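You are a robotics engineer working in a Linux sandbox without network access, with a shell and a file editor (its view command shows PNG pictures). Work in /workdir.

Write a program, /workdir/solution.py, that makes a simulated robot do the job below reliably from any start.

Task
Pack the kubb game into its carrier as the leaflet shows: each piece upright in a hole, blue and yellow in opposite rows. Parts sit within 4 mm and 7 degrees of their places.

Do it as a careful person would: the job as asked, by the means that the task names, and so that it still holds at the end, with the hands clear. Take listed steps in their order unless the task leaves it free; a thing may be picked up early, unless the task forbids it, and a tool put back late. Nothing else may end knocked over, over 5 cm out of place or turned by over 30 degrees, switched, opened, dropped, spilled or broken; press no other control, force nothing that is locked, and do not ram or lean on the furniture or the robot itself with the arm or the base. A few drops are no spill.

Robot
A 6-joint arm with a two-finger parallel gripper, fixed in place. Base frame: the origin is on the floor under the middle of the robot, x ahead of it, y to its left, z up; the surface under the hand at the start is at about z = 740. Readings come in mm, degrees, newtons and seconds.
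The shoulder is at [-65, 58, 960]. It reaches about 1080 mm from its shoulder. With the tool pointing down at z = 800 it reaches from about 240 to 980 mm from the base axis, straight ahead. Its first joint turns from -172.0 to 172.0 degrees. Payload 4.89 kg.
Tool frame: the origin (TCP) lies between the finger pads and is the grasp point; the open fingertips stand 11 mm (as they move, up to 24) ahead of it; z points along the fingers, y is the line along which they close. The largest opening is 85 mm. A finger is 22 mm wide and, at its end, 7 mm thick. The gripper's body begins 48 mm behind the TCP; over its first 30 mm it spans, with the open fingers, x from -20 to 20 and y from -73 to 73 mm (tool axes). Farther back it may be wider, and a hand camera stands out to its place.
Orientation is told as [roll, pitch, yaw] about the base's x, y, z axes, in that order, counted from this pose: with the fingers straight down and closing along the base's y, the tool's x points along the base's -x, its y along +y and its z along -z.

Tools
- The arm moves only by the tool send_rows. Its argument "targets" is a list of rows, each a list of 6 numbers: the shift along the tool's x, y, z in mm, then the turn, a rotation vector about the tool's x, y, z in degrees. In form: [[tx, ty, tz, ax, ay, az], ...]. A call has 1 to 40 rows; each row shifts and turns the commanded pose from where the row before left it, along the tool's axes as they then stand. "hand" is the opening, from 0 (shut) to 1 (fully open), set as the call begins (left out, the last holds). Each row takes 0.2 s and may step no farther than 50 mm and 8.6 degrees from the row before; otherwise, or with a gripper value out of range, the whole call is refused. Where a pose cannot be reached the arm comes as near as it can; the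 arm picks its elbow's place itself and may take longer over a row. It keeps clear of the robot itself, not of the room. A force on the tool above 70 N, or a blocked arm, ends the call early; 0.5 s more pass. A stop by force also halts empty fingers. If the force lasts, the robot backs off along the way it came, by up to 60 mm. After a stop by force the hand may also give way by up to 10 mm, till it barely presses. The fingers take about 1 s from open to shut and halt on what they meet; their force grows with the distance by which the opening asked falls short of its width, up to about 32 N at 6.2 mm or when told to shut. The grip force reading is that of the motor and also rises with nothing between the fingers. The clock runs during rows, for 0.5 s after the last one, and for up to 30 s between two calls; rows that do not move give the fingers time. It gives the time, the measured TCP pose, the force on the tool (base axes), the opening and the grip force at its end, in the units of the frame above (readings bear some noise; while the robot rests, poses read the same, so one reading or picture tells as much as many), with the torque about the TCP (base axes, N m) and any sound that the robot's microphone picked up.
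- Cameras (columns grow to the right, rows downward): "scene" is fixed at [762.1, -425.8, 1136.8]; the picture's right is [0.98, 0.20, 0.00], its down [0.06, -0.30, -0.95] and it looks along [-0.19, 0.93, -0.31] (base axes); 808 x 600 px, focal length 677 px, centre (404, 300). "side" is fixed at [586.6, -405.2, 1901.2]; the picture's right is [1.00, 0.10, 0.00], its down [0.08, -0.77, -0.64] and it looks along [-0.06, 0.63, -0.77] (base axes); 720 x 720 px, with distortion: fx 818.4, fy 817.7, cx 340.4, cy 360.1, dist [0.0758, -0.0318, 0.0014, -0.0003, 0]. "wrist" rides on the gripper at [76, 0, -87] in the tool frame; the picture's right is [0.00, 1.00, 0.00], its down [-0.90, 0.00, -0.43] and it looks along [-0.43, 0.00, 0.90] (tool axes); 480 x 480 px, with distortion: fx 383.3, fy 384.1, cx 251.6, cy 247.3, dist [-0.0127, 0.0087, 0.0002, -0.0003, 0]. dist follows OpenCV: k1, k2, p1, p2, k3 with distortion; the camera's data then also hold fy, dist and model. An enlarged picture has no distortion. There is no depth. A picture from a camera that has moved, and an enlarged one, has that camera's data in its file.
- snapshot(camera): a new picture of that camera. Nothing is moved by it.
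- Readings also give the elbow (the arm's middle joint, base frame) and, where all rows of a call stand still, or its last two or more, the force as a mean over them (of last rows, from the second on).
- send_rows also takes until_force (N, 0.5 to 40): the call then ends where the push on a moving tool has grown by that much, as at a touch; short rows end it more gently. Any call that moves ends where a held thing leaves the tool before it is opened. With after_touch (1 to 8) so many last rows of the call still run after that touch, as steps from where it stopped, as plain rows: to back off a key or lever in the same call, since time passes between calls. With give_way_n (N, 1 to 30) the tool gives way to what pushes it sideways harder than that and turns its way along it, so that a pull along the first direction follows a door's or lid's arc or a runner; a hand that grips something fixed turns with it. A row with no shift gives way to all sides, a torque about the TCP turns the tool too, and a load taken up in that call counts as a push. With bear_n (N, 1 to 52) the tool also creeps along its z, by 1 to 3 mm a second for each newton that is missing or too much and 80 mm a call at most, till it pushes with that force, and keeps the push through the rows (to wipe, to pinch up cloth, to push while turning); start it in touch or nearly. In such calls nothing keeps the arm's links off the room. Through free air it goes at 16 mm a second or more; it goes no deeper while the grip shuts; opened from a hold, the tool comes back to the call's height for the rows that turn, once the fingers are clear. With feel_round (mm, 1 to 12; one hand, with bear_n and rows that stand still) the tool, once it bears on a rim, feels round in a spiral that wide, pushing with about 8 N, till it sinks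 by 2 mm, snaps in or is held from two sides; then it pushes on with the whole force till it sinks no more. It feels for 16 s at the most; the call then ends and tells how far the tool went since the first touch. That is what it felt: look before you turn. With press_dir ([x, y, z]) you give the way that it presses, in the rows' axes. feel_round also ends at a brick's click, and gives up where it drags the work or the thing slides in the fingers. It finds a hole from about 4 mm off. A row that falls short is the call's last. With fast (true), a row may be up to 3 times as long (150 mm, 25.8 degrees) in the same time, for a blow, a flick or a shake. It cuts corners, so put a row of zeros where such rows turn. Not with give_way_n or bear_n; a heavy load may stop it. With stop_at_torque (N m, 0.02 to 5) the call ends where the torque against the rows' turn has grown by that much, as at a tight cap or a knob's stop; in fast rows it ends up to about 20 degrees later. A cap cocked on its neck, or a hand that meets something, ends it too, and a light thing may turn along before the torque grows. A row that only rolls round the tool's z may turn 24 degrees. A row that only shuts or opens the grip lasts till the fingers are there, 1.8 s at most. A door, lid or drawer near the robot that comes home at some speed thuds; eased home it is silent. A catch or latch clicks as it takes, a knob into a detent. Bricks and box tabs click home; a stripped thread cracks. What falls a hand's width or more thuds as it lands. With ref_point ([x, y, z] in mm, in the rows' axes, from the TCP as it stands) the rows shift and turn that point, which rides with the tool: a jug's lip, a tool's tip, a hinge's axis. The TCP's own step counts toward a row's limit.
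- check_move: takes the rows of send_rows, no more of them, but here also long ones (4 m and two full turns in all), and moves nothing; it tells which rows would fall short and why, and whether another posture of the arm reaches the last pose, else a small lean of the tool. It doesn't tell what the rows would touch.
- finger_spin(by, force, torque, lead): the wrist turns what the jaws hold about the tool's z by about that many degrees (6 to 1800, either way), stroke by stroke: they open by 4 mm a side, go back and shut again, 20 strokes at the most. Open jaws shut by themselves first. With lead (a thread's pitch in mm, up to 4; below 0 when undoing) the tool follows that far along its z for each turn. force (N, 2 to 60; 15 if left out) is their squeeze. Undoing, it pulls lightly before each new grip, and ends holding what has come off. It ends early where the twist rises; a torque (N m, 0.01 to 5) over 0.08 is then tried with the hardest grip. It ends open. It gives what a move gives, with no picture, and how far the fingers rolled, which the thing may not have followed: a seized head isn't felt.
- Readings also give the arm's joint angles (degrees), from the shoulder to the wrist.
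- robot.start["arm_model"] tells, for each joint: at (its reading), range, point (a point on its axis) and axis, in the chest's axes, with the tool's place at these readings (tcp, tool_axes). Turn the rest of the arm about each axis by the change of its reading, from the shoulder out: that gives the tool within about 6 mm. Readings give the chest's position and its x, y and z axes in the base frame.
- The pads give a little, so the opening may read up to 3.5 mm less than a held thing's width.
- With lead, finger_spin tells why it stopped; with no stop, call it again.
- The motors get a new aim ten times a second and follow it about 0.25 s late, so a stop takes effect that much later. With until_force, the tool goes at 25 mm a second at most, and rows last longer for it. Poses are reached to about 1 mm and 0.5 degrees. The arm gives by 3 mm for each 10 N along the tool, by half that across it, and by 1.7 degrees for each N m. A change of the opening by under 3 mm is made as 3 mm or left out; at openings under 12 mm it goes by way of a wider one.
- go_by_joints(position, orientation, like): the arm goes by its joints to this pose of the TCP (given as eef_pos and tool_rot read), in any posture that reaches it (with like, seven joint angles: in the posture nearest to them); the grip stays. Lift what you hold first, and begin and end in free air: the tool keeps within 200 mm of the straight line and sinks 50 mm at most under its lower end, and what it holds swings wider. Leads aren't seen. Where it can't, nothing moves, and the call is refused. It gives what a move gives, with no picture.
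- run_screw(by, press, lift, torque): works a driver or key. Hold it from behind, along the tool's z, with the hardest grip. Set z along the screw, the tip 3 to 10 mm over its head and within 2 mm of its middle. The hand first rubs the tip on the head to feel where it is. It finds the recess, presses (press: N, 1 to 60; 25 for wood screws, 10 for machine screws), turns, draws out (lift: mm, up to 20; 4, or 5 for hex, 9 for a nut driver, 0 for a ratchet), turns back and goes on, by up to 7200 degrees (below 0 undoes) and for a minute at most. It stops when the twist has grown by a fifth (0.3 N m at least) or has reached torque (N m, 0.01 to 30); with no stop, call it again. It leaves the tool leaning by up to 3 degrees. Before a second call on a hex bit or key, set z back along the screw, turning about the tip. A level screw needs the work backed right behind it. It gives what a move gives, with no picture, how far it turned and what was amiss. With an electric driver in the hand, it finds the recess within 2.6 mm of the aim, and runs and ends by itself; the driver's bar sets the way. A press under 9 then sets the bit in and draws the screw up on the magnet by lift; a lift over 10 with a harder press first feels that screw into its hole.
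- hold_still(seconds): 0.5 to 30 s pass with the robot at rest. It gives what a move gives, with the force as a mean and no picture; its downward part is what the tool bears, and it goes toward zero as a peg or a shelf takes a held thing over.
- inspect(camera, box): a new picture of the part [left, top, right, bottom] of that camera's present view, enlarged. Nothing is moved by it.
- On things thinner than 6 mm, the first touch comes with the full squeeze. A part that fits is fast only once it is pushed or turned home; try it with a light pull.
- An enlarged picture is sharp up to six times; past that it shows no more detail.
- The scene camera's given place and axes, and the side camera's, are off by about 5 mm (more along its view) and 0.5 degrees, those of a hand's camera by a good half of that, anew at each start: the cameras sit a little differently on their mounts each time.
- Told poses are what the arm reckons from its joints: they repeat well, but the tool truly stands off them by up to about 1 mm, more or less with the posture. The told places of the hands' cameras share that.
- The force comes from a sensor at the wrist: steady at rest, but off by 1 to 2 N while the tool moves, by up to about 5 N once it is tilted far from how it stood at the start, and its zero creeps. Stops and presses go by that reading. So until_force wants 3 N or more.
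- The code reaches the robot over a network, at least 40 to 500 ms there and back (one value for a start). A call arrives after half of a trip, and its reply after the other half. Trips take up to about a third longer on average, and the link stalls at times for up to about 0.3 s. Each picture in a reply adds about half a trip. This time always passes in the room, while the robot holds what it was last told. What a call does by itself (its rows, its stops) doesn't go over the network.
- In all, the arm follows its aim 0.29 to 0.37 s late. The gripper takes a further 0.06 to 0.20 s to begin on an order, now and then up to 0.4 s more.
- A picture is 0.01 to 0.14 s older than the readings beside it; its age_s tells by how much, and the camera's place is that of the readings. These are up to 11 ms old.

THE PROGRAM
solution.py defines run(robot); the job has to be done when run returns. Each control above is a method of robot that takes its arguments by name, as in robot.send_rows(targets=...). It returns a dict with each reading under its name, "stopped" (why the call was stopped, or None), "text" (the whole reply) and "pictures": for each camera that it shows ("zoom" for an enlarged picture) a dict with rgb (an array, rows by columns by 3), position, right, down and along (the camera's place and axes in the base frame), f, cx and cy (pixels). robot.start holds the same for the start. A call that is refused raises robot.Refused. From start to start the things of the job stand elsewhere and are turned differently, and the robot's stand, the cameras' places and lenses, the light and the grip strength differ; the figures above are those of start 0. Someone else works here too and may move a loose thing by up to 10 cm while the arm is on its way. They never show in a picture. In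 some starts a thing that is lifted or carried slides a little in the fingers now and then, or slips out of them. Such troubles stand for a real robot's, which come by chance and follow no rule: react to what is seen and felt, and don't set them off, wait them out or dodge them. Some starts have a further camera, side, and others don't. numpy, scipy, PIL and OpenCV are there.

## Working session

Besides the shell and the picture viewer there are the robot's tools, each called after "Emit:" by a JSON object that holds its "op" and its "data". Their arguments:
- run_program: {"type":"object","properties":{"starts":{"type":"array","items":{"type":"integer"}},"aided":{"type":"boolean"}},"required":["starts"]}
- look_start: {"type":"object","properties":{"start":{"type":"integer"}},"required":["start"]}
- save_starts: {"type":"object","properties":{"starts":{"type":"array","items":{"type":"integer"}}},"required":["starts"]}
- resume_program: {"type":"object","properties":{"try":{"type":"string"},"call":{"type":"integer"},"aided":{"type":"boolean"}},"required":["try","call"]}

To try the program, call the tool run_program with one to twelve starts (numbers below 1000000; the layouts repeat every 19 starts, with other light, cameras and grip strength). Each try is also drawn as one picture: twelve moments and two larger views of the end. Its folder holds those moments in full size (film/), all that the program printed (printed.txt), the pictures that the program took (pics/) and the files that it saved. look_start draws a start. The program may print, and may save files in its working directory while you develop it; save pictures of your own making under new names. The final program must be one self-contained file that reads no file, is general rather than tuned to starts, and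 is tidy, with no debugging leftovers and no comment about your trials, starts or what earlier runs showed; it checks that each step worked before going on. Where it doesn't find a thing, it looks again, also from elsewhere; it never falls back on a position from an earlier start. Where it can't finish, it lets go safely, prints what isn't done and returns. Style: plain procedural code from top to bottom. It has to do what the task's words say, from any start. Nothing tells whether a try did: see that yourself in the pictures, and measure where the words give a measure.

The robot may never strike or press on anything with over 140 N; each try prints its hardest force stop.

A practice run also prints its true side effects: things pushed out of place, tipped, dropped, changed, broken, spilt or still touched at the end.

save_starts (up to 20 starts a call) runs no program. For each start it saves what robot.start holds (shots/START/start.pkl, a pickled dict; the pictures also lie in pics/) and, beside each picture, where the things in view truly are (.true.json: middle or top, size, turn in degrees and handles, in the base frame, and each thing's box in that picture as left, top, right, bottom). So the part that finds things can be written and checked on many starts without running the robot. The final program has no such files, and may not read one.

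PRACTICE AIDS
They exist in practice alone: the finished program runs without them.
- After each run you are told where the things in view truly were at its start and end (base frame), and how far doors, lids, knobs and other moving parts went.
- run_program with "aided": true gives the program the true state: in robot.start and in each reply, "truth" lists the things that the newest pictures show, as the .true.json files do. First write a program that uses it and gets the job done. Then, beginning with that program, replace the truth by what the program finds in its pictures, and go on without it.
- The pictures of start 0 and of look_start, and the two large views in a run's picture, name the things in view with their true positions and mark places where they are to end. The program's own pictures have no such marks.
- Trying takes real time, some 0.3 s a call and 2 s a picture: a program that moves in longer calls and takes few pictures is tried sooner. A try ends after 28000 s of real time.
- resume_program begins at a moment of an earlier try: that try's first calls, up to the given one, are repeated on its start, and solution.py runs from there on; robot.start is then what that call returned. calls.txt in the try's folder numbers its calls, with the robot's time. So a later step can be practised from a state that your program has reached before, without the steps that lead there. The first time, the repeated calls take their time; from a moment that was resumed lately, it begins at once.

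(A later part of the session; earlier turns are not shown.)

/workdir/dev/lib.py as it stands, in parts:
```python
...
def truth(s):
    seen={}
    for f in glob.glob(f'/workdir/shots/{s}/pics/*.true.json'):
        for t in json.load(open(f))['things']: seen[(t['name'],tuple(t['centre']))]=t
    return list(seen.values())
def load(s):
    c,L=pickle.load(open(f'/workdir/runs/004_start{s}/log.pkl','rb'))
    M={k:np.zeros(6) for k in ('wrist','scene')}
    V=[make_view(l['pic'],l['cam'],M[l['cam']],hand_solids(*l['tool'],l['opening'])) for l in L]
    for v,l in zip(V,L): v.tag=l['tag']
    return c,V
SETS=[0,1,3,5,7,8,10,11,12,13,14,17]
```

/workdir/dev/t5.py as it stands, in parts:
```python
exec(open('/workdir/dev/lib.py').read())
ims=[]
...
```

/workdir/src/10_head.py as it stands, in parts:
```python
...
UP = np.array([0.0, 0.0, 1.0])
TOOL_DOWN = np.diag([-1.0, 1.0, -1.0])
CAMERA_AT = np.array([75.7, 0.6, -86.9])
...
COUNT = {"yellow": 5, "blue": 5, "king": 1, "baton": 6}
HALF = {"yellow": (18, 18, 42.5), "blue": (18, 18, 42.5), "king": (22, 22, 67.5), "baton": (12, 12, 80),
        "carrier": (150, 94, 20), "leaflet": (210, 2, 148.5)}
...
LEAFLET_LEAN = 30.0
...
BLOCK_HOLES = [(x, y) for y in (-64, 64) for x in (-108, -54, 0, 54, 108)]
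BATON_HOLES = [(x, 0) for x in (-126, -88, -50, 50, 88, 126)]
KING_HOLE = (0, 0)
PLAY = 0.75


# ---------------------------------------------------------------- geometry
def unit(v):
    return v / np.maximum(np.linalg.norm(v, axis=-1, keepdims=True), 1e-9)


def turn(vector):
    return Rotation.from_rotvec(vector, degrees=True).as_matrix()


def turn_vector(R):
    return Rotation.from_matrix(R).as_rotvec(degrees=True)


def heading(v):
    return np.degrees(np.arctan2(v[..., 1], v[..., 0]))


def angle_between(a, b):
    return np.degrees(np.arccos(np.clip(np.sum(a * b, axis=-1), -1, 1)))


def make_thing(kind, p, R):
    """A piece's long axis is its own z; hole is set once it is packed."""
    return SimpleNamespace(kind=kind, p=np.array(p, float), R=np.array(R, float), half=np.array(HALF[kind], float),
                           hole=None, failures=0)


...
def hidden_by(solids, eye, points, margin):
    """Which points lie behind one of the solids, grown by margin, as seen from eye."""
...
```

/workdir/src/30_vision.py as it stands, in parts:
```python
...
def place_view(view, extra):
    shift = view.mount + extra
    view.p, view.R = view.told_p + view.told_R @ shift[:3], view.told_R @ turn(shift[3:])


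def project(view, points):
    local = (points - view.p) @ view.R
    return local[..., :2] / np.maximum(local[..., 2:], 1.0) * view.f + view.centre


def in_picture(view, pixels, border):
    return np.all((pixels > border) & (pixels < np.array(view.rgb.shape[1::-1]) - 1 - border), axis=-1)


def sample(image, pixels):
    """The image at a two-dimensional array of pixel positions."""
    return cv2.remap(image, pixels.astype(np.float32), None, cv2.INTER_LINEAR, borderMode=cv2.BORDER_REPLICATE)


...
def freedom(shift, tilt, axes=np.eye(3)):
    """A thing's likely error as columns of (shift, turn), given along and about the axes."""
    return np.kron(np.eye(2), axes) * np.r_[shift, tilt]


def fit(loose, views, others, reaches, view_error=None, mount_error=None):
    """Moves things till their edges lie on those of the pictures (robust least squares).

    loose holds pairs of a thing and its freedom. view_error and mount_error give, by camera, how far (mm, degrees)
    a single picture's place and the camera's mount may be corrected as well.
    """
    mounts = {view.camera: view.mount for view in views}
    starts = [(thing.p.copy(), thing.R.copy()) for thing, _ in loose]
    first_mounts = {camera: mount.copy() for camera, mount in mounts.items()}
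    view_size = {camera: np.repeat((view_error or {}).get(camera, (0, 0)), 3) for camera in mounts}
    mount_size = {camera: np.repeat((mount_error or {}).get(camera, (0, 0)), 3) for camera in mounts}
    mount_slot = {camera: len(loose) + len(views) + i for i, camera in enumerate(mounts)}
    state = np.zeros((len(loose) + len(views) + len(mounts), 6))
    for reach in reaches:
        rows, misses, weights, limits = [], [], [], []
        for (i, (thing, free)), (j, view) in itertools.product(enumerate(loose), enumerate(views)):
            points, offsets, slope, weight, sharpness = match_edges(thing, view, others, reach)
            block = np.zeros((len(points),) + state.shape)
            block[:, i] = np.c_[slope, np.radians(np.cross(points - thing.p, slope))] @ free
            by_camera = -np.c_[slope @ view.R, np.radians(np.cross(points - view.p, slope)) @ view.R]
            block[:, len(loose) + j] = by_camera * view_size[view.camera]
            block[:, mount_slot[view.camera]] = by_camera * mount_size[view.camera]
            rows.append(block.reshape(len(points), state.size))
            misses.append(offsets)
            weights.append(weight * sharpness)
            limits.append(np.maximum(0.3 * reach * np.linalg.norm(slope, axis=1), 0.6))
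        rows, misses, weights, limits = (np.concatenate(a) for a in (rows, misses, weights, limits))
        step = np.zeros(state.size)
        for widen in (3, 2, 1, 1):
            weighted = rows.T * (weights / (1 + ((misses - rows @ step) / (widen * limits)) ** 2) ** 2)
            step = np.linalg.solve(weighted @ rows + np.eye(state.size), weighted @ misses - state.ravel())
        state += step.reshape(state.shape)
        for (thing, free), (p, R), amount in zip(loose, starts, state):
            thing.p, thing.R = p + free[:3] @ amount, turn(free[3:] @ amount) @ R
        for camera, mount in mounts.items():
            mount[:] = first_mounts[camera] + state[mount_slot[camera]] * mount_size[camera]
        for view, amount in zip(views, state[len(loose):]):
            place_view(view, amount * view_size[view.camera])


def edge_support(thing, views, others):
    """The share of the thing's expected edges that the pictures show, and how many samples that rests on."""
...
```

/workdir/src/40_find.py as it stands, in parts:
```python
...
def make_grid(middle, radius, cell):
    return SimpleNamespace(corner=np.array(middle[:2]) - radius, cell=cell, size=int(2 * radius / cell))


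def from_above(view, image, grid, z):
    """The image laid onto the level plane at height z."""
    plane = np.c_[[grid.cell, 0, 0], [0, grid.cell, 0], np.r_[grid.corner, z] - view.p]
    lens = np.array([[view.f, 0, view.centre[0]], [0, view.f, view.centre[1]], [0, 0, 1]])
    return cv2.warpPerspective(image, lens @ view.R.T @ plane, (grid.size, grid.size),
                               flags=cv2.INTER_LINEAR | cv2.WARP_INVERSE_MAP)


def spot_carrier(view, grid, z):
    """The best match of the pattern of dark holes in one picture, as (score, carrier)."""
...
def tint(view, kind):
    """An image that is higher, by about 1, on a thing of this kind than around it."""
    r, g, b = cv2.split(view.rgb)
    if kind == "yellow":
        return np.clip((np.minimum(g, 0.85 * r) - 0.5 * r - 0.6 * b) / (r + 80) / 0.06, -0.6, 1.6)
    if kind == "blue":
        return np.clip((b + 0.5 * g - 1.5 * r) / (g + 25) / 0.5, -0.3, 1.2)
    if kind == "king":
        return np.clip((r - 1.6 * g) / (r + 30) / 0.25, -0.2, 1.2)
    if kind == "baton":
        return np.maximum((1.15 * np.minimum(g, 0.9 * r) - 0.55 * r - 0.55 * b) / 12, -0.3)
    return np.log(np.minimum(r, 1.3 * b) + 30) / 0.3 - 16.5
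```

View /workdir/pics/a.jpg

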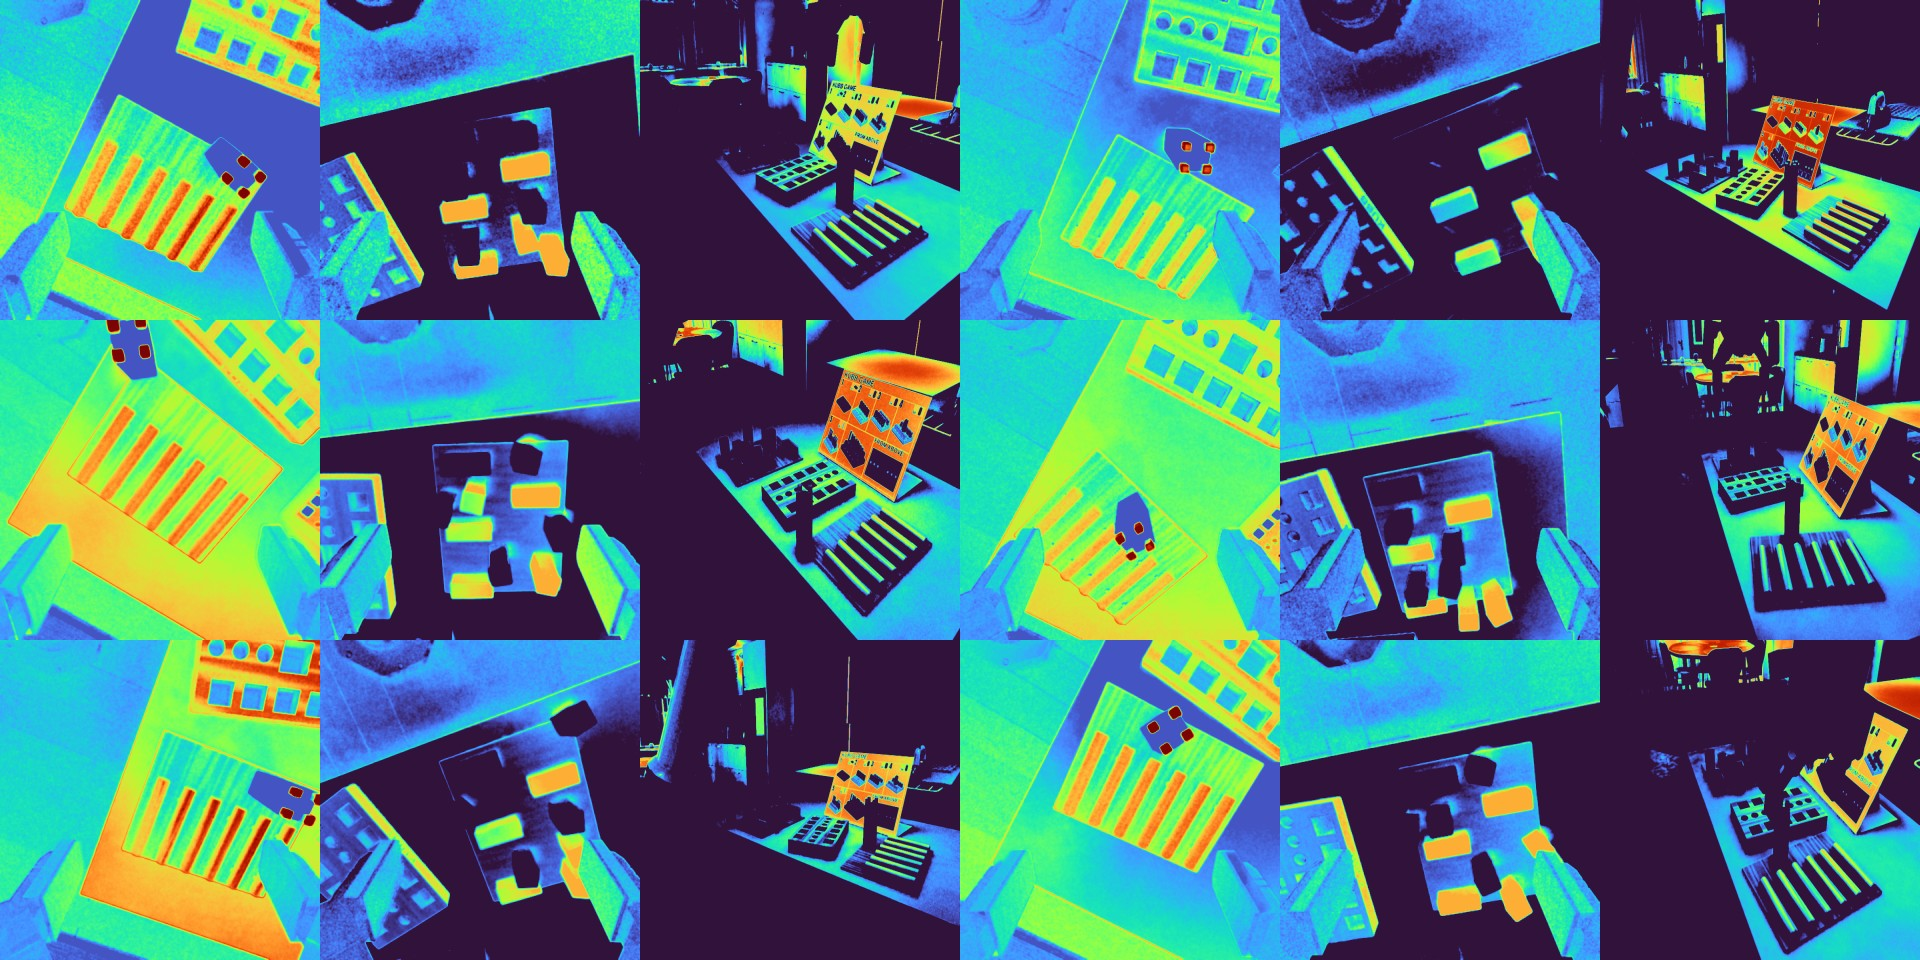

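```bash
cd /workdir; python3 - <<'E'
s=open('src/40_find.py').read()
s=s.replace("np.minimum(g, 0.85 * r) - 0.5","np.minimum(g, 1.75 * r - g) - 0.5").replace("1.15 * np.minimum(g, 0.9 * r)","1.15 * np.minimum(g, 2.6 * r - 2 * g)")
s+='''def masked_tint(view, kind, known):
    """The tint, with NaN where the hand or a thing that is already known covers the picture."""
    covered = np.zeros(view.rgb.shape[:2], np.uint8)
    for p, R, half, _ in solids_of(t for t in known if t.kind != "carrier") + view.blockers:
        corners = p + (CORNERS * half) @ R.T
        if np.all((corners - view.p) @ view.R[:, 2] > 10):
            cv2.fillConvexPoly(covered, cv2.convexHull(project(view, corners).astype(np.int32)), 1)
    covered[[0, -1]] = covered[:, [0, -1]] = 1
    return np.where(covered, np.nan, cv2.GaussianBlur(tint(view, kind), (0, 0), 0.8)).astype(np.float32)


def outline_contrast(kind, p, R, view, image, gap):
    """For many poses: the contrast between gap mm inside and outside the outline, summed along it, and its length."""
    half = np.array(HALF[kind], float)
    if kind == "baton":
        across = unit(np.cross(view.p - p, R[..., 2]))
        R, half = np.stack([across, np.cross(R[..., 2], across), R[..., 2]], axis=-1), half * [1, 0.75, 1]
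    eye = np.einsum("ni,nij->nj", view.p - p, R)
    near, facing = np.where(eye > 0, half, -half), np.abs(eye) > half
    ends = np.zeros((len(p), 6, 2, 3))
    for n, (i, j, k) in enumerate(itertools.permutations(range(3))):
        ends[:, n, :, i] = near[:, i, None]
        ends[:, n, :, j] = np.where(facing[:, i], -near[:, j], near[:, j])[:, None]
        ends[:, n, :, k] = np.outer(facing[:, i] | facing[:, j], [-half[k], half[k]])
    ends = project(view, p[:, None] + ends.reshape(-1, 12, 3) @ R.transpose(0, 2, 1)).astype(np.float32)
    first, along = ends[:, ::2], ends[:, 1::2] - ends[:, ::2]
    scale = (view.f / ((p - view.p) @ view.R[:, 2]))[:, None].astype(np.float32)
    length = np.hypot(along[..., 0], along[..., 1]) + 1e-6
    normal = along[..., ::-1] * np.float32([1, -1])
    side = np.sign(np.einsum("nei,nei->ne", normal, first - project(view, p)[:, None].astype(np.float32)))
    normal *= (side * gap * scale / length)[..., None]
    count = 12 if kind == "leaflet" else 4
    total, seen = np.zeros(len(p)), np.zeros(len(p))
    for share in (np.arange(count, dtype=np.float32) + 0.5) / count:
        contrast = sample(image, first + share * along - normal) - sample(image, first + share * along + normal)
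        weight = np.minimum(length / scale, 90) / count * np.isfinite(contrast)
        total += np.sum(weight * np.tanh(1.5 * np.nan_to_num(contrast)), axis=1)
        seen += weight.sum(axis=1)
    return total, seen


def pose_scores(kind, p, R, views, images, gap):
    total, seen = np.zeros(len(p)), np.zeros(len(p))
    for view, image in zip(views, images):
        inside = np.flatnonzero(in_picture(view, project(view, p), -250 if kind == "leaflet" else -20))
        for first in range(0, len(inside), 10000):
            chunk = inside[first:first + 10000]
            contrast, length = outline_contrast(kind, p[chunk], R[chunk], view, image, gap)
            total[chunk] += contrast
            seen[chunk] += length
    return total / (seen + 120)


def climb(kind, p, R, views, images, stages, vary):
    """Improves the best poses of different places by random steps; a stage is (gap, how many go on)."""
    for gap, count in stages:
        order = np.argsort(-pose_scores(kind, p, R, views, images, gap))
        cells = np.c_[p[order] // (3 * gap), np.abs(R[order, 2, 2]) // 0.34]
        keep = order[np.sort(np.unique(cells, axis=0, return_index=True)[1])[:count]]
        p, R = p[keep], R[keep]
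        for _ in range(3):
            steps = vary(24 * len(p)) * gap
            steps[::24] = 0
            p, R = np.repeat(p, 24, axis=0) + steps[:, :3], turn(steps[:, 3:]) @ np.repeat(R, 24, axis=0)
            scores = pose_scores(kind, p, R, views, images, gap)
            best = scores.reshape(-1, 24).argmax(axis=1) + np.arange(0, len(p), 24)
            p, R, scores = p[best], R[best], scores[best]
    return [(scores[i], make_thing(kind, p[i], R[i])) for i in np.argsort(-scores)]


def find_leaflet(views, carrier, shoulder):
    """The leaflet on its stand, which the hand has to keep clear of, or None."""
    rng = np.random.default_rng(0)
    lean = turn([-LEAFLET_LEAN, 0, 0])
    p = carrier.p + rng.uniform(-700, 700, (150000, 3)) * [1, 1, 0]
    p[:, 2] += HALF["leaflet"][2] * lean[2, 2] - carrier.half[2] + 2
    R = turn(np.outer(heading(p - shoulder) - 90 + rng.uniform(-45, 45, len(p)), UP)) @ lean
    images = [masked_tint(view, "leaflet", []) for view in views]
    score, leaflet = climb("leaflet", p, R, views, images, ((14, 150), (8, 50), (4, 20)),
                           lambda n: rng.normal(size=(n, 6)) * [1, 1, 0, 0, 0, 0.3])[0]
    return leaflet if score > 0.3 else None


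def seed_poses(kind, views, images, grid, table_z, rng):
    """Standing, lying and leaning poses at the places where the pictures agree on the piece's tint."""
    half = HALF[kind]
    heights = table_z + half[0] + np.arange(4, 125, 10)
    votes, counts = np.zeros((2, len(heights), grid.size, grid.size), np.float32)
    for view, image in zip(views, images):
        seen = np.isfinite(image).astype(np.float32)
        width = int(110 * view.f / np.linalg.norm(view.p - np.r_[grid.corner + grid.size * grid.cell / 2, table_z]))
        around = cv2.blur(np.nan_to_num(image), (width, width)) / (cv2.blur(seen, (width, width)) + 1e-6)
        both = np.dstack([np.tanh(2 * np.nan_to_num(image - around)), seen])
        for level, z in enumerate(heights):
            laid = from_above(view, both, grid, z)
            votes[level] += laid[..., 0]
            counts[level] += laid[..., 1]
    chance = np.maximum(votes / (counts + 0.7), 1e-3).astype(float).ravel() ** 5
    level, row, column = np.unravel_index(rng.choice(len(chance), 60000, p=chance / chance.sum()), votes.shape)
    p = np.c_[grid.corner + np.c_[column, row] * grid.cell, heights[level]] + rng.uniform(-3, 3, (len(row), 3))
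    posture = rng.choice(3, len(p), p=(0.05, 0.65, 0.3) if kind == "baton" else (0.25, 0.35, 0.4))
    tilt = np.choose(posture, [0.0, 90.0, rng.uniform(10, 90, len(p))])
    roll = np.where(rng.random(len(p)) < 0.4 * (posture == 2), rng.uniform(0, 90, len(p)), 0)
    R = Rotation.from_euler("ZXZ", np.c_[rng.uniform(0, 360, len(p)), tilt, roll], degrees=True).as_matrix()
    above = p[:, 2] - np.abs(R[:, 2]) @ half > table_z - 8
    return p[above], R[above]


def lowest(thing):
    if thing.kind == "baton":
        return thing.p[2] - abs(thing.R[2, 2]) * thing.half[2] - np.hypot(*thing.R[2, :2]) * thing.half[0]
    return thing.p[2] - np.abs(thing.R[2]) @ thing.half


def turn_crown_up(king, views):
    """Turns the king's own z toward the end that shows the yellow crown."""
    votes = []
    for flip in (0, 180):
        studs = np.array([s[0] for s in solids_of([make_thing("king", king.p, king.R @ turn([flip, 0, 0]))])[1:]])
        values = [0.0]
        for view in views:
            pixels = project(view, studs)
            seen = in_picture(view, pixels, 2) & ~hidden_by(solids_of([king])[:1] + view.blockers, view.p, studs, 1.0)
            values += list(sample(tint(view, "yellow"), pixels[None])[0][seen] - 0.2)
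        votes.append(np.mean(values))
    if votes[1] > votes[0]:
        king.R = king.R @ turn([180, 0, 0])


def refine_piece(piece, views, others):
    """Fits a roughly placed piece, level if it nearly is so, and tells how well the edges bear it out."""
    views = [view for view in views if in_picture(view, project(view, piece.p), -20)]
    errors = {view.camera: (0.3, 0.05) for view in views}
    fit([(piece, freedom((4, 4, 4), (5, 5, 5)))], views, others, (4, 3, 2), errors)
    axis = piece.R[:, np.argmax(np.abs(piece.R[2]))]
    if piece.kind == "baton" and abs(piece.R[2, 2]) < 0.7:
        axis = unit(UP - piece.R[2, 2] * piece.R[:, 2])
    axis = axis * np.sign(axis[2])
    if angle_between(axis, UP) < 2.0:
        piece.R = turn(unit(np.cross(axis, UP)) * angle_between(axis, UP)) @ piece.R
    fit([(piece, freedom((2, 2, 2), (0.2, 0.2, 2)))], views, others, (2, 1.5), errors)
    if piece.kind == "king":
        turn_crown_up(piece, views)
    share, samples = edge_support(piece, views, others)
    return share * samples / (samples + 8)


def find_pieces(kind, wanted, views, known, middle, radius, table_z):
    """Up to so many pieces of one kind, other than the known things, within radius of middle."""
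    rng = np.random.default_rng(len(views))
    found = []

    def vary(count):
        steps = rng.normal(size=(count, 6)) * np.repeat([0.5, 45 / HALF[kind][2]], 3)
        steps[::2, 2:5] = 0
        steps[::2, 5] *= 1 if kind == "baton" else 2
        return steps

    for _ in range(3):
        before = len(found)
        images = [masked_tint(view, kind, known + found) for view in views]
        p, R = seed_poses(kind, views, images, make_grid(middle, radius, 5), table_z, rng)
        tried = []
        for score, piece in climb(kind, p, R, views, images, ((7, 200), (4.5, 100), (3, 60)), vary):
            if len(found) == wanted or score < 0.2 or len(tried) > wanted + 8:
                break
            if overlaps(piece, known + found, 8) or any(np.linalg.norm(piece.p - q) < 5 for q in tried):
                continue
            tried.append(piece.p)
            support = refine_piece(piece, views, known + found)
            DEBUG and print("   cand", kind, round(score, 2), round(support, 2), piece.p.round(), piece.R[:, 2].round(2))
            if support > 0.62 and lowest(piece) > table_z - 4 and not overlaps(piece, known + found, 4):
                found.append(piece)
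        if len(found) in (wanted, before):
            break
    return found


'''
open('src/40_find.py','w').write(s)
s=open('src/10_head.py').read()
s=s.replace('TOOL_DOWN =','CORNERS = np.array(list(itertools.product((-1.0, 1.0), repeat=3)))\nDEBUG = False\nTOOL_DOWN =')
s+='''def distance_to(solids, points):
    """Each point's distance to the nearest solid; below zero inside one."""
    nearest = np.full(points.shape[:-1], 1000.0)
    for p, R, half, is_round in solids:
        local = np.abs((points - p) @ R)
        if is_round:
            local[..., 0], local[..., 1] = np.hypot(local[..., 0], local[..., 1]), 0
        x, y, z = (local[..., i] - half[i] for i in range(3))
        outside = np.sqrt(np.maximum(x, 0) ** 2 + np.maximum(y, 0) ** 2 + np.maximum(z, 0) ** 2)
        nearest = np.minimum(nearest, outside + np.minimum(np.maximum(np.maximum(x, y), z), 0))
    return nearest


def skin_of(solids, spacing):
    """Points on the surface of the solids."""
    points = []
    for p, R, half, is_round in solids:
        ticks = [np.linspace(-1, 1, int(np.ceil(2 * h / spacing)) + 1) for h in half]
        grid = np.stack(np.meshgrid(*ticks), axis=-1).reshape(-1, 3)
        grid = grid[np.abs(grid).max(axis=1) == 1]
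        if is_round:
            grid[:, :2] /= np.maximum(np.linalg.norm(grid[:, :2], axis=1, keepdims=True), 1)
        points.append(p + (grid * half) @ R.T)
    return np.vstack(points)


def overlaps(thing, others, depth):
    core = thing.p + np.outer(np.linspace(-0.8, 0.8, 9) * thing.half[2], thing.R[:, 2])
    points = np.vstack([skin_of(solids_of([thing])[:1], 12), core])
    for other in others:
        inside = points[distance_to(solids_of([other]), points) < -depth]
        if other.kind == "carrier":
            local = ((inside - other.p) @ other.R)[:, None, :2]
            inside = inside[np.all(np.abs(local - list(HOLES)).max(axis=2) > np.array(list(HOLES.values())) + depth, 1)]
        if len(inside):
            return True
    return False


'''
s=s.replace('PLAY = 0.75\n','PLAY = 0.75\nHOLES = {**dict.fromkeys(BLOCK_HOLES, 18.75), **dict.fromkeys(BATON_HOLES, 12.75), KING_HOLE: 22.75}\n')
open('src/10_head.py','w').write(s)
s=open('src/30_vision.py').read()
s=s.replace("len(mounts), 6))","len(mounts), 7))").replace("block[:, i] =","block[:, i, :6] =").replace("block[:, len(loose) + j] = by_camera * view_size[view.camera]","block[:, len(loose) + j, :6] = by_camera * view_size[view.camera]\n            block[:, len(loose) + j, 6] = swell").replace("block[:, mount_slot[view.camera]] =","block[:, mount_slot[view.camera], :6] =")
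s=s.replace("            by_camera = -np","            swell = np.linalg.norm(slope, axis=1) * (0.0 if thing.kind == \"carrier\" else 0.3) * (weight == 1)\n            by_camera = -np").replace("misses.append(offsets)","misses.append(offsets - swell * state[len(loose) + j, 6])")
s=s.replace("zip(loose, starts, state)","zip(loose, starts, state[:, :6])").replace("state[mount_slot[camera]] *","state[mount_slot[camera], :6] *").replace("zip(views, state[len(loose):])","zip(views, state[len(loose):, :6])")
s=s.replace("may be corrected as well.\n","may be corrected as well. Light and blur make a piece look a\n    little stouter or slimmer, so each picture has an unknown for that too.\n")
s=s.replace("    mounts = {view.camera: view.mount for view in views}","    if not views:\n        return\n    mounts = {view.camera: view.mount for view in views}")
open('src/30_vision.py','w').write(s)
E
cat >> dev/lib.py <<'E'
def calib(V):
    C=[v for v in V if v.tag=='cal']
    sc,c=spot_carrier(C[1],make_grid(C[1].p,500,3),780)
    fit([(c,freedom((10,10,3),(.05,.05,3)))],C[1:],[],(10,8,6,4,3,2,1.5,1,1),{'wrist':(.3,.06)},{'wrist':(3,.4)})
    _,d=spot_carrier(C[0],make_grid(c.p,300,2),c.p[2]+20)
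    off=(project(C[0],d.p+20*UP)-project(C[0],c.p+20*UP))/C[0].f
    C[0].mount[3:5]=np.degrees([off[1],-off[0]]); place_view(C[0],np.zeros(6))
    fit([(c,np.zeros((6,6)))],C[:1],[],(4,3,3,2,1.5,1,1),None,{'scene':(8,.5)})
    for v in V: place_view(v,np.zeros(6))
    return c,C
E
cat > dev/t6.py <<'E'
exec(open('/workdir/dev/lib.py').read())
DEBUG=len(sys.argv)==2
ims=[]
for s in map(int,sys.argv[1:]):
    c,V=load(s); t0=time.time()
    c,C=calib(V)
    T=truth(s); TP=np.array([t['centre'] for t in T])
    lf=find_leaflet(V,c,np.array([60,0,960.]))
    known=[c,lf]; t1=time.time()
    W=[v for v in V if v.camera=='wrist' and v.tag=='survey']+[V[1]]
    out=[]
    for k in ('king','blue','yellow','baton'):
        f=find_pieces(k,COUNT[k]+DEBUG,W,known,c.p,750,c.p[2]-20); known+=f
        out.append(k+' '+' '.join(f'{np.linalg.norm(TP-p.p,axis=1).min():.1f}' for p in f))
    print(s,'sup %.2f %.2f'%(edge_support(c,C[1:],known)[0],edge_support(c,C[:1],known)[0]),'z',c.p[2].round(1),'leaf',(lf.p-c.p).round()[:2],out,'minsup %.2f'%min(edge_support(p,W,known)[0] for p in known[2:]),round(t1-t0),round(time.time()-t1),flush=True)
    pickle.dump(known,open(f'/workdir/dev/world{s}.pkl','wb'))
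E
export OMP_NUM_THREADS=1 OPENBLAS_NUM_THREADS=1; python3 dev/t6.py 0 1 3 5 7 8 & python3 dev/t6.py 10 11 12 13 14 17; wait
```

```text
0 sup 1.00 1.00 z 760.8 leaf [185. 229.] ['king 168.6', 'blue 1.7 1.6 1.9 1.6 1.9', 'yellow 1.1 1.1 1.7 1.6 1.4', 'baton 1.1 1.1 0.8 1.1 51.0 3.1'] minsup 0.69 8 6
10 sup 1.00 1.00 z 759.7 leaf [205. 218.] ['king 168.2', 'blue 2.5 2.7 2.3 3.3 2.2', 'yellow 3.3 2.8 2.0 2.8 1.7', 'baton 1.5 1.6 1.6 1.4 1.5 51.0'] minsup 0.80 8 6
1 sup 1.00 1.00 z 759.7 leaf [202. 239.] ['king 196.3', 'blue 1.0 1.4 1.1 1.4 1.0', 'yellow 0.8 0.9 0.6 0.8 1.3', 'baton 1.1 0.9 0.9 52.4 0.6 0.6'] minsup 0.81 8 6
11 sup 1.00 1.00 z 759.6 leaf [124. 287.] ['king 149.1', 'blue 1.4 1.8 0.5 0.8 1.7', 'yellow 1.7 1.4 1.6 1.2 1.4', 'baton 1.2 1.0 2.9 1.1 1.2 52.1'] minsup 0.68 9 6
3 sup 1.00 1.00 z 759.8 leaf [163. 232.] ['king 145.3', 'blue 0.9 2.0 0.9 1.7 0.8', 'yellow 1.8 1.8 1.4 0.6 1.7', 'baton 1.0 0.8 0.9 1.1 50.9 1.0'] minsup 0.72 8 5
12 sup 1.00 1.00 z 759.0 leaf [251. 122.] ['king 142.9', 'blue 1.9 2.8 1.6 3.6 6.3', 'yellow 2.2 3.4 3.8 3.6 4.0', 'baton 2.6 3.4 1.8 52.1'] minsup 0.58 8 7
5 sup 1.00 1.00 z 761.7 leaf [224. 202.] ['king 162.9', 'blue 1.9 2.5 3.0 3.1 7.2', 'yellow 2.5 2.5 3.4 2.0 2.8', 'baton 1.6 1.7 1.9 2.6 51.8 2.8'] minsup 0.61 7 7
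13 sup 1.00 1.00 z 759.3 leaf [102. 236.] ['king 139.8', 'blue 0.8 2.0 1.6 1.7 1.3', 'yellow 1.9 0.9 2.1 1.6 1.1', 'baton 2.9 0.8 2.4 2.1 2.1 51.6'] minsup 0.66 8 5
14 sup 1.00 1.00 z 760.3 leaf [269. 184.] ['king 144.8', 'blue 1.5 1.6 1.5 1.7 1.6', 'yellow 1.3 1.0 1.3 1.5 1.2', 'baton 1.3 1.6 0.7 4.6 50.8 464.1'] minsup 0.61 8 5
7 sup 1.00 0.99 z 760.0 leaf [261. 151.] ['king 161.2', 'blue 0.7 0.7 0.7 0.4 6.4', 'yellow 1.1 0.8 0.5 1.1 0.5', 'baton 0.7 0.6 0.4 1.0 0.6 21.8'] minsup 0.61 8 8
8 sup 1.00 1.00 z 759.5 leaf [254. 191.] ['king 139.0', 'blue 1.2 0.9 0.8 2.2 1.2', 'yellow 1.1 1.2 1.9 1.3 1.4', 'baton 0.8 2.5 1.1 0.8 0.5 28.2'] minsup 0.64 8 5
17 sup 1.00 1.00 z 760.0 leaf [179. 250.] ['king 136.0', 'blue 1.2 1.8 0.9 1.9 1.3', 'yellow 1.3 1.5 1.9 2.5 2.7', 'baton 1.9 1.2 0.7 0.6 52.7 0.7'] minsup 0.74 8 5
```

```bash
cd /workdir; cat > dev/t7.py <<'E'
exec(open('/workdir/dev/lib.py').read())
import copy
for s in SETS:
    c,V=load(s); c,C=calib(V)
    K=pickle.load(open(f'/workdir/dev/world{s}.pkl','rb'))
    T=truth(s); TP=np.array([t['centre'] for t in T]); TP[TP[:,2]==790,2]+=.5
    err=lambda p:p.p-TP[np.linalg.norm(TP-p.p,axis=1).argmin()]
    P=[p for p in K[2:] if np.linalg.norm(err(p))<5]
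    W=[v for v in V if v.camera=='wrist']
    print(s,'carrier',err(c),'mount',W[0].mount,'scene',V[1].mount)
    fit([(p,freedom((3,3,3),(.2,.2,3))) for p in P+[c]],V,K[2:],(4,3,2,1.5,1,1),{'wrist':(.3,.06)},{'wrist':(3,.4),'scene':(5,.5)})
    E=np.array([err(p) for p in P])
    print('   joint',err(c),'mount',W[0].mount,'scene',V[1].mount,'pieces',E.mean(0),E.std(0))
    if s in (5,12):
        for v in W: print('       ',(v.p-v.told_p)@v.told_R-v.mount[:3],turn_vector(v.told_R.T@v.R)-v.mount[3:])
E
python3 dev/t7.py
```

```text
0 carrier [-0.01 -0.32  0.83] mount [ 2.5  -1.84  2.39 -0.08  0.21  0.03] scene [  4.22   4.29 -14.8    0.24   0.14  -0.01]
   joint [-0.06 -0.52  0.81] mount [ 2.69 -1.72  2.41 -0.09  0.2   0.05] scene [  4.1    4.   -15.18   0.22   0.14   0.04] pieces [-0.42  0.06  0.95] [0.35 0.4  0.4 ]
1 carrier [ 0.07  0.66 -0.29] mount [ 0.31 -1.87 -2.62  0.3  -0.09 -0.14] scene [ 1.46 -1.58  2.28  0.2   0.07 -0.28]
   joint [ 0.23  0.63 -0.2 ] mount [ 0.34 -1.86 -2.71  0.29 -0.08 -0.28] scene [ 2.7  -1.11  3.2   0.23  0.01 -0.39] pieces [0.31 0.53 0.16] [0.4  0.34 0.21]
3 carrier [-0.3  -0.07 -0.18] mount [-0.51  2.75  1.89  0.01  0.03  0.07] scene [ 2.01 -1.44 -4.52 -0.19 -0.06  0.21]
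   joint [-0.44 -0.21 -0.23] mount [-0.67  2.96  1.98  0.03  0.07  0.03] scene [ 3.32 -3.29 -4.61 -0.3  -0.13  0.28] pieces [-0.58 -0.56  0.19] [0.31 0.36 0.53]
5 carrier [ 0.89 -0.53  1.75] mount [ 1.4   1.94  4.81  0.   -0.02 -0.09] scene [-7.81  4.18 -0.63 -0.14  0.34  0.62]
   joint [ 0.99 -0.73  1.82] mount [ 1.22  1.91  4.78 -0.02  0.02 -0.24] scene [-6.3   4.61 -1.17 -0.13  0.26  0.53] pieces [ 0.71 -0.22  1.88] [0.55 0.73 0.43]
        [ 0.16 -0.04  0.03] [0.01 0.04 0.01]
        [0.1  0.21 0.02] [-0.06  0.04  0.02]
        [-0.14 -0.14  0.07] [ 0.05 -0.05  0.02]
        [ 0.1  -0.05 -0.01] [0.02 0.02 0.02]
        [-0.05  0.08  0.02] [-0.02 -0.01 -0.01]
        [-0.07 -0.05 -0.13] [ 0.01 -0.01 -0.02]
        [-0.    0.02  0.04] [-0.01 -0.01 -0.03]
        [-0.07  0.04  0.04] [-0.01  0.   -0.02]
        [0.06 0.06 0.  ] [-0.02  0.02 -0.03]
        [-0.12 -0.07 -0.07] [ 0.02 -0.03  0.01]
        [ 0.13 -0.08  0.05] [0.02 0.02 0.02]
        [-0.1   0.02 -0.07] [-0.01 -0.02  0.01]
7 carrier [-0.19  0.01 -0.02] mount [-4.71 -0.71  1.44 -0.3  -0.22  0.21] scene [-4.13 -0.39 -5.88 -0.26  0.44 -0.02]
   joint [-0.03 -0.02 -0.34] mount [-4.77 -0.82  1.75 -0.3  -0.21  0.12] scene [-3.47 -1.38 -6.27 -0.33  0.41 -0.13] pieces [-0.34  0.34 -0.29] [0.24 0.59 0.19]
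8 carrier [ 0.01 -0.56 -0.53] mount [-1.52 -1.64 -1.96  0.14  0.02  0.19] scene [ 2.71  4.23  5.82 -0.13 -0.12  0.34]
   joint [ 0.07 -0.75 -0.61] mount [-1.79 -1.59 -1.94  0.13  0.08  0.05] scene [ 6.04  3.04  5.07 -0.2  -0.28  0.32] pieces [ 0.16 -0.06 -0.55] [0.46 0.47 0.75]
10 carrier [-0.84 -1.08 -0.27] mount [ 0.86 -0.75 -2.52  0.08  0.17  0.18] scene [ 3.38 -2.96 -1.57 -0.52  0.03 -0.1 ]
   joint [-0.72 -1.34  0.17] mount [ 0.7  -0.39 -2.79  0.1   0.22  0.13] scene [ 4.44 -5.54 -1.   -0.61 -0.01 -0.04] pieces [-0.88 -1.19  0.47] [0.43 0.43 0.42]
11 carrier [ 1.32 -0.22 -0.43] mount [ 2.28 -2.86 -3.69 -0.04 -0.05 -0.06] scene [-6.3  -0.05 -2.1  -0.12  0.25  0.04]
   joint [ 1.33 -0.46 -0.49] mount [ 2.22 -2.87 -3.62 -0.04 -0.02 -0.2 ] scene [-3.94 -1.1  -2.63 -0.19  0.12 -0.04] pieces [ 0.67  0.1  -0.36] [0.43 0.31 0.38]
12 carrier [ 0.84 -0.23 -1.03] mount [-0.13 -3.2  -3.12  0.04 -0.22  0.13] scene [-11.17   1.53  -5.62   0.19  -0.02   0.73]
   joint [ 1.02 -0.47 -1.41] mount [-1.07 -3.33 -2.76  0.02 -0.07 -0.29] scene [-2.55  4.45 -5.38  0.31 -0.36  0.51] pieces [ 0.92 -0.12 -1.33] [0.41 0.28 0.95]
        [ 0.03 -0.05 -0.05] [0.02 0.   0.  ]
        [ 0.12  0.02 -0.02] [ 0.    0.05 -0.  ]
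        [-0.07 -0.1  -0.02] [ 0.03 -0.02 -0.03]
        [-0.07  0.05 -0.07] [-0.02 -0.01 -0.06]
        [0.02 0.   0.16] [0.   0.01 0.02]
        [-0.07  0.01  0.04] [-0.02 -0.02  0.  ]
        [0.06 0.19 0.14] [-0.02  0.02  0.04]
        [-0.    0.08 -0.12] [-0.02 -0.02  0.03]
        [ 0.09 -0.06 -0.  ] [ 0.02  0.02 -0.02]
        [-0.17 -0.12 -0.19] [ 0.02 -0.04 -0.  ]
        [ 0.03 -0.12  0.03] [ 0.02  0.01 -0.02]
        [0.03 0.09 0.11] [-0.02 -0.01  0.03]
13 carrier [ 0.16 -0.52 -0.68] mount [ 1.54  0.24  2.6  -0.05  0.01  0.  ] scene [-2.67 -2.63  6.67 -0.04 -0.3   0.57]
   joint [ 0.44 -0.51 -1.09] mount [ 1.58  0.37  3.08 -0.02  0.03 -0.07] scene [-2.   -3.66  7.77 -0.1  -0.31  0.52] pieces [ 0.35 -0.88 -0.64] [0.39 0.54 0.51]
14 carrier [-0.34 -0.38  0.26] mount [-2.15  2.33 -1.04 -0.15  0.04  0.1 ] scene [ 4.19 -2.68  0.87  0.16 -0.53  0.04]
   joint [-0.43 -0.63  0.15] mount [-2.13  2.48 -1.   -0.14  0.05  0.05] scene [ 3.98 -3.95  1.81  0.08 -0.52  0.01] pieces [-0.59 -0.71  1.07] [0.44 0.62 0.99]
17 carrier [0.74 0.05 0.02] mount [ 1.23 -1.53  0.8   0.1   0.2  -0.1 ] scene [-7.99 -1.03 -7.26  0.28  0.71  0.13]
   joint [ 0.96  0.18 -0.17] mount [ 0.88 -1.61  1.02  0.07  0.27 -0.34] scene [-4.56 -1.26 -7.39  0.24  0.53 -0.04] pieces [ 0.76  0.51 -0.24] [0.39 0.29 0.21]
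```

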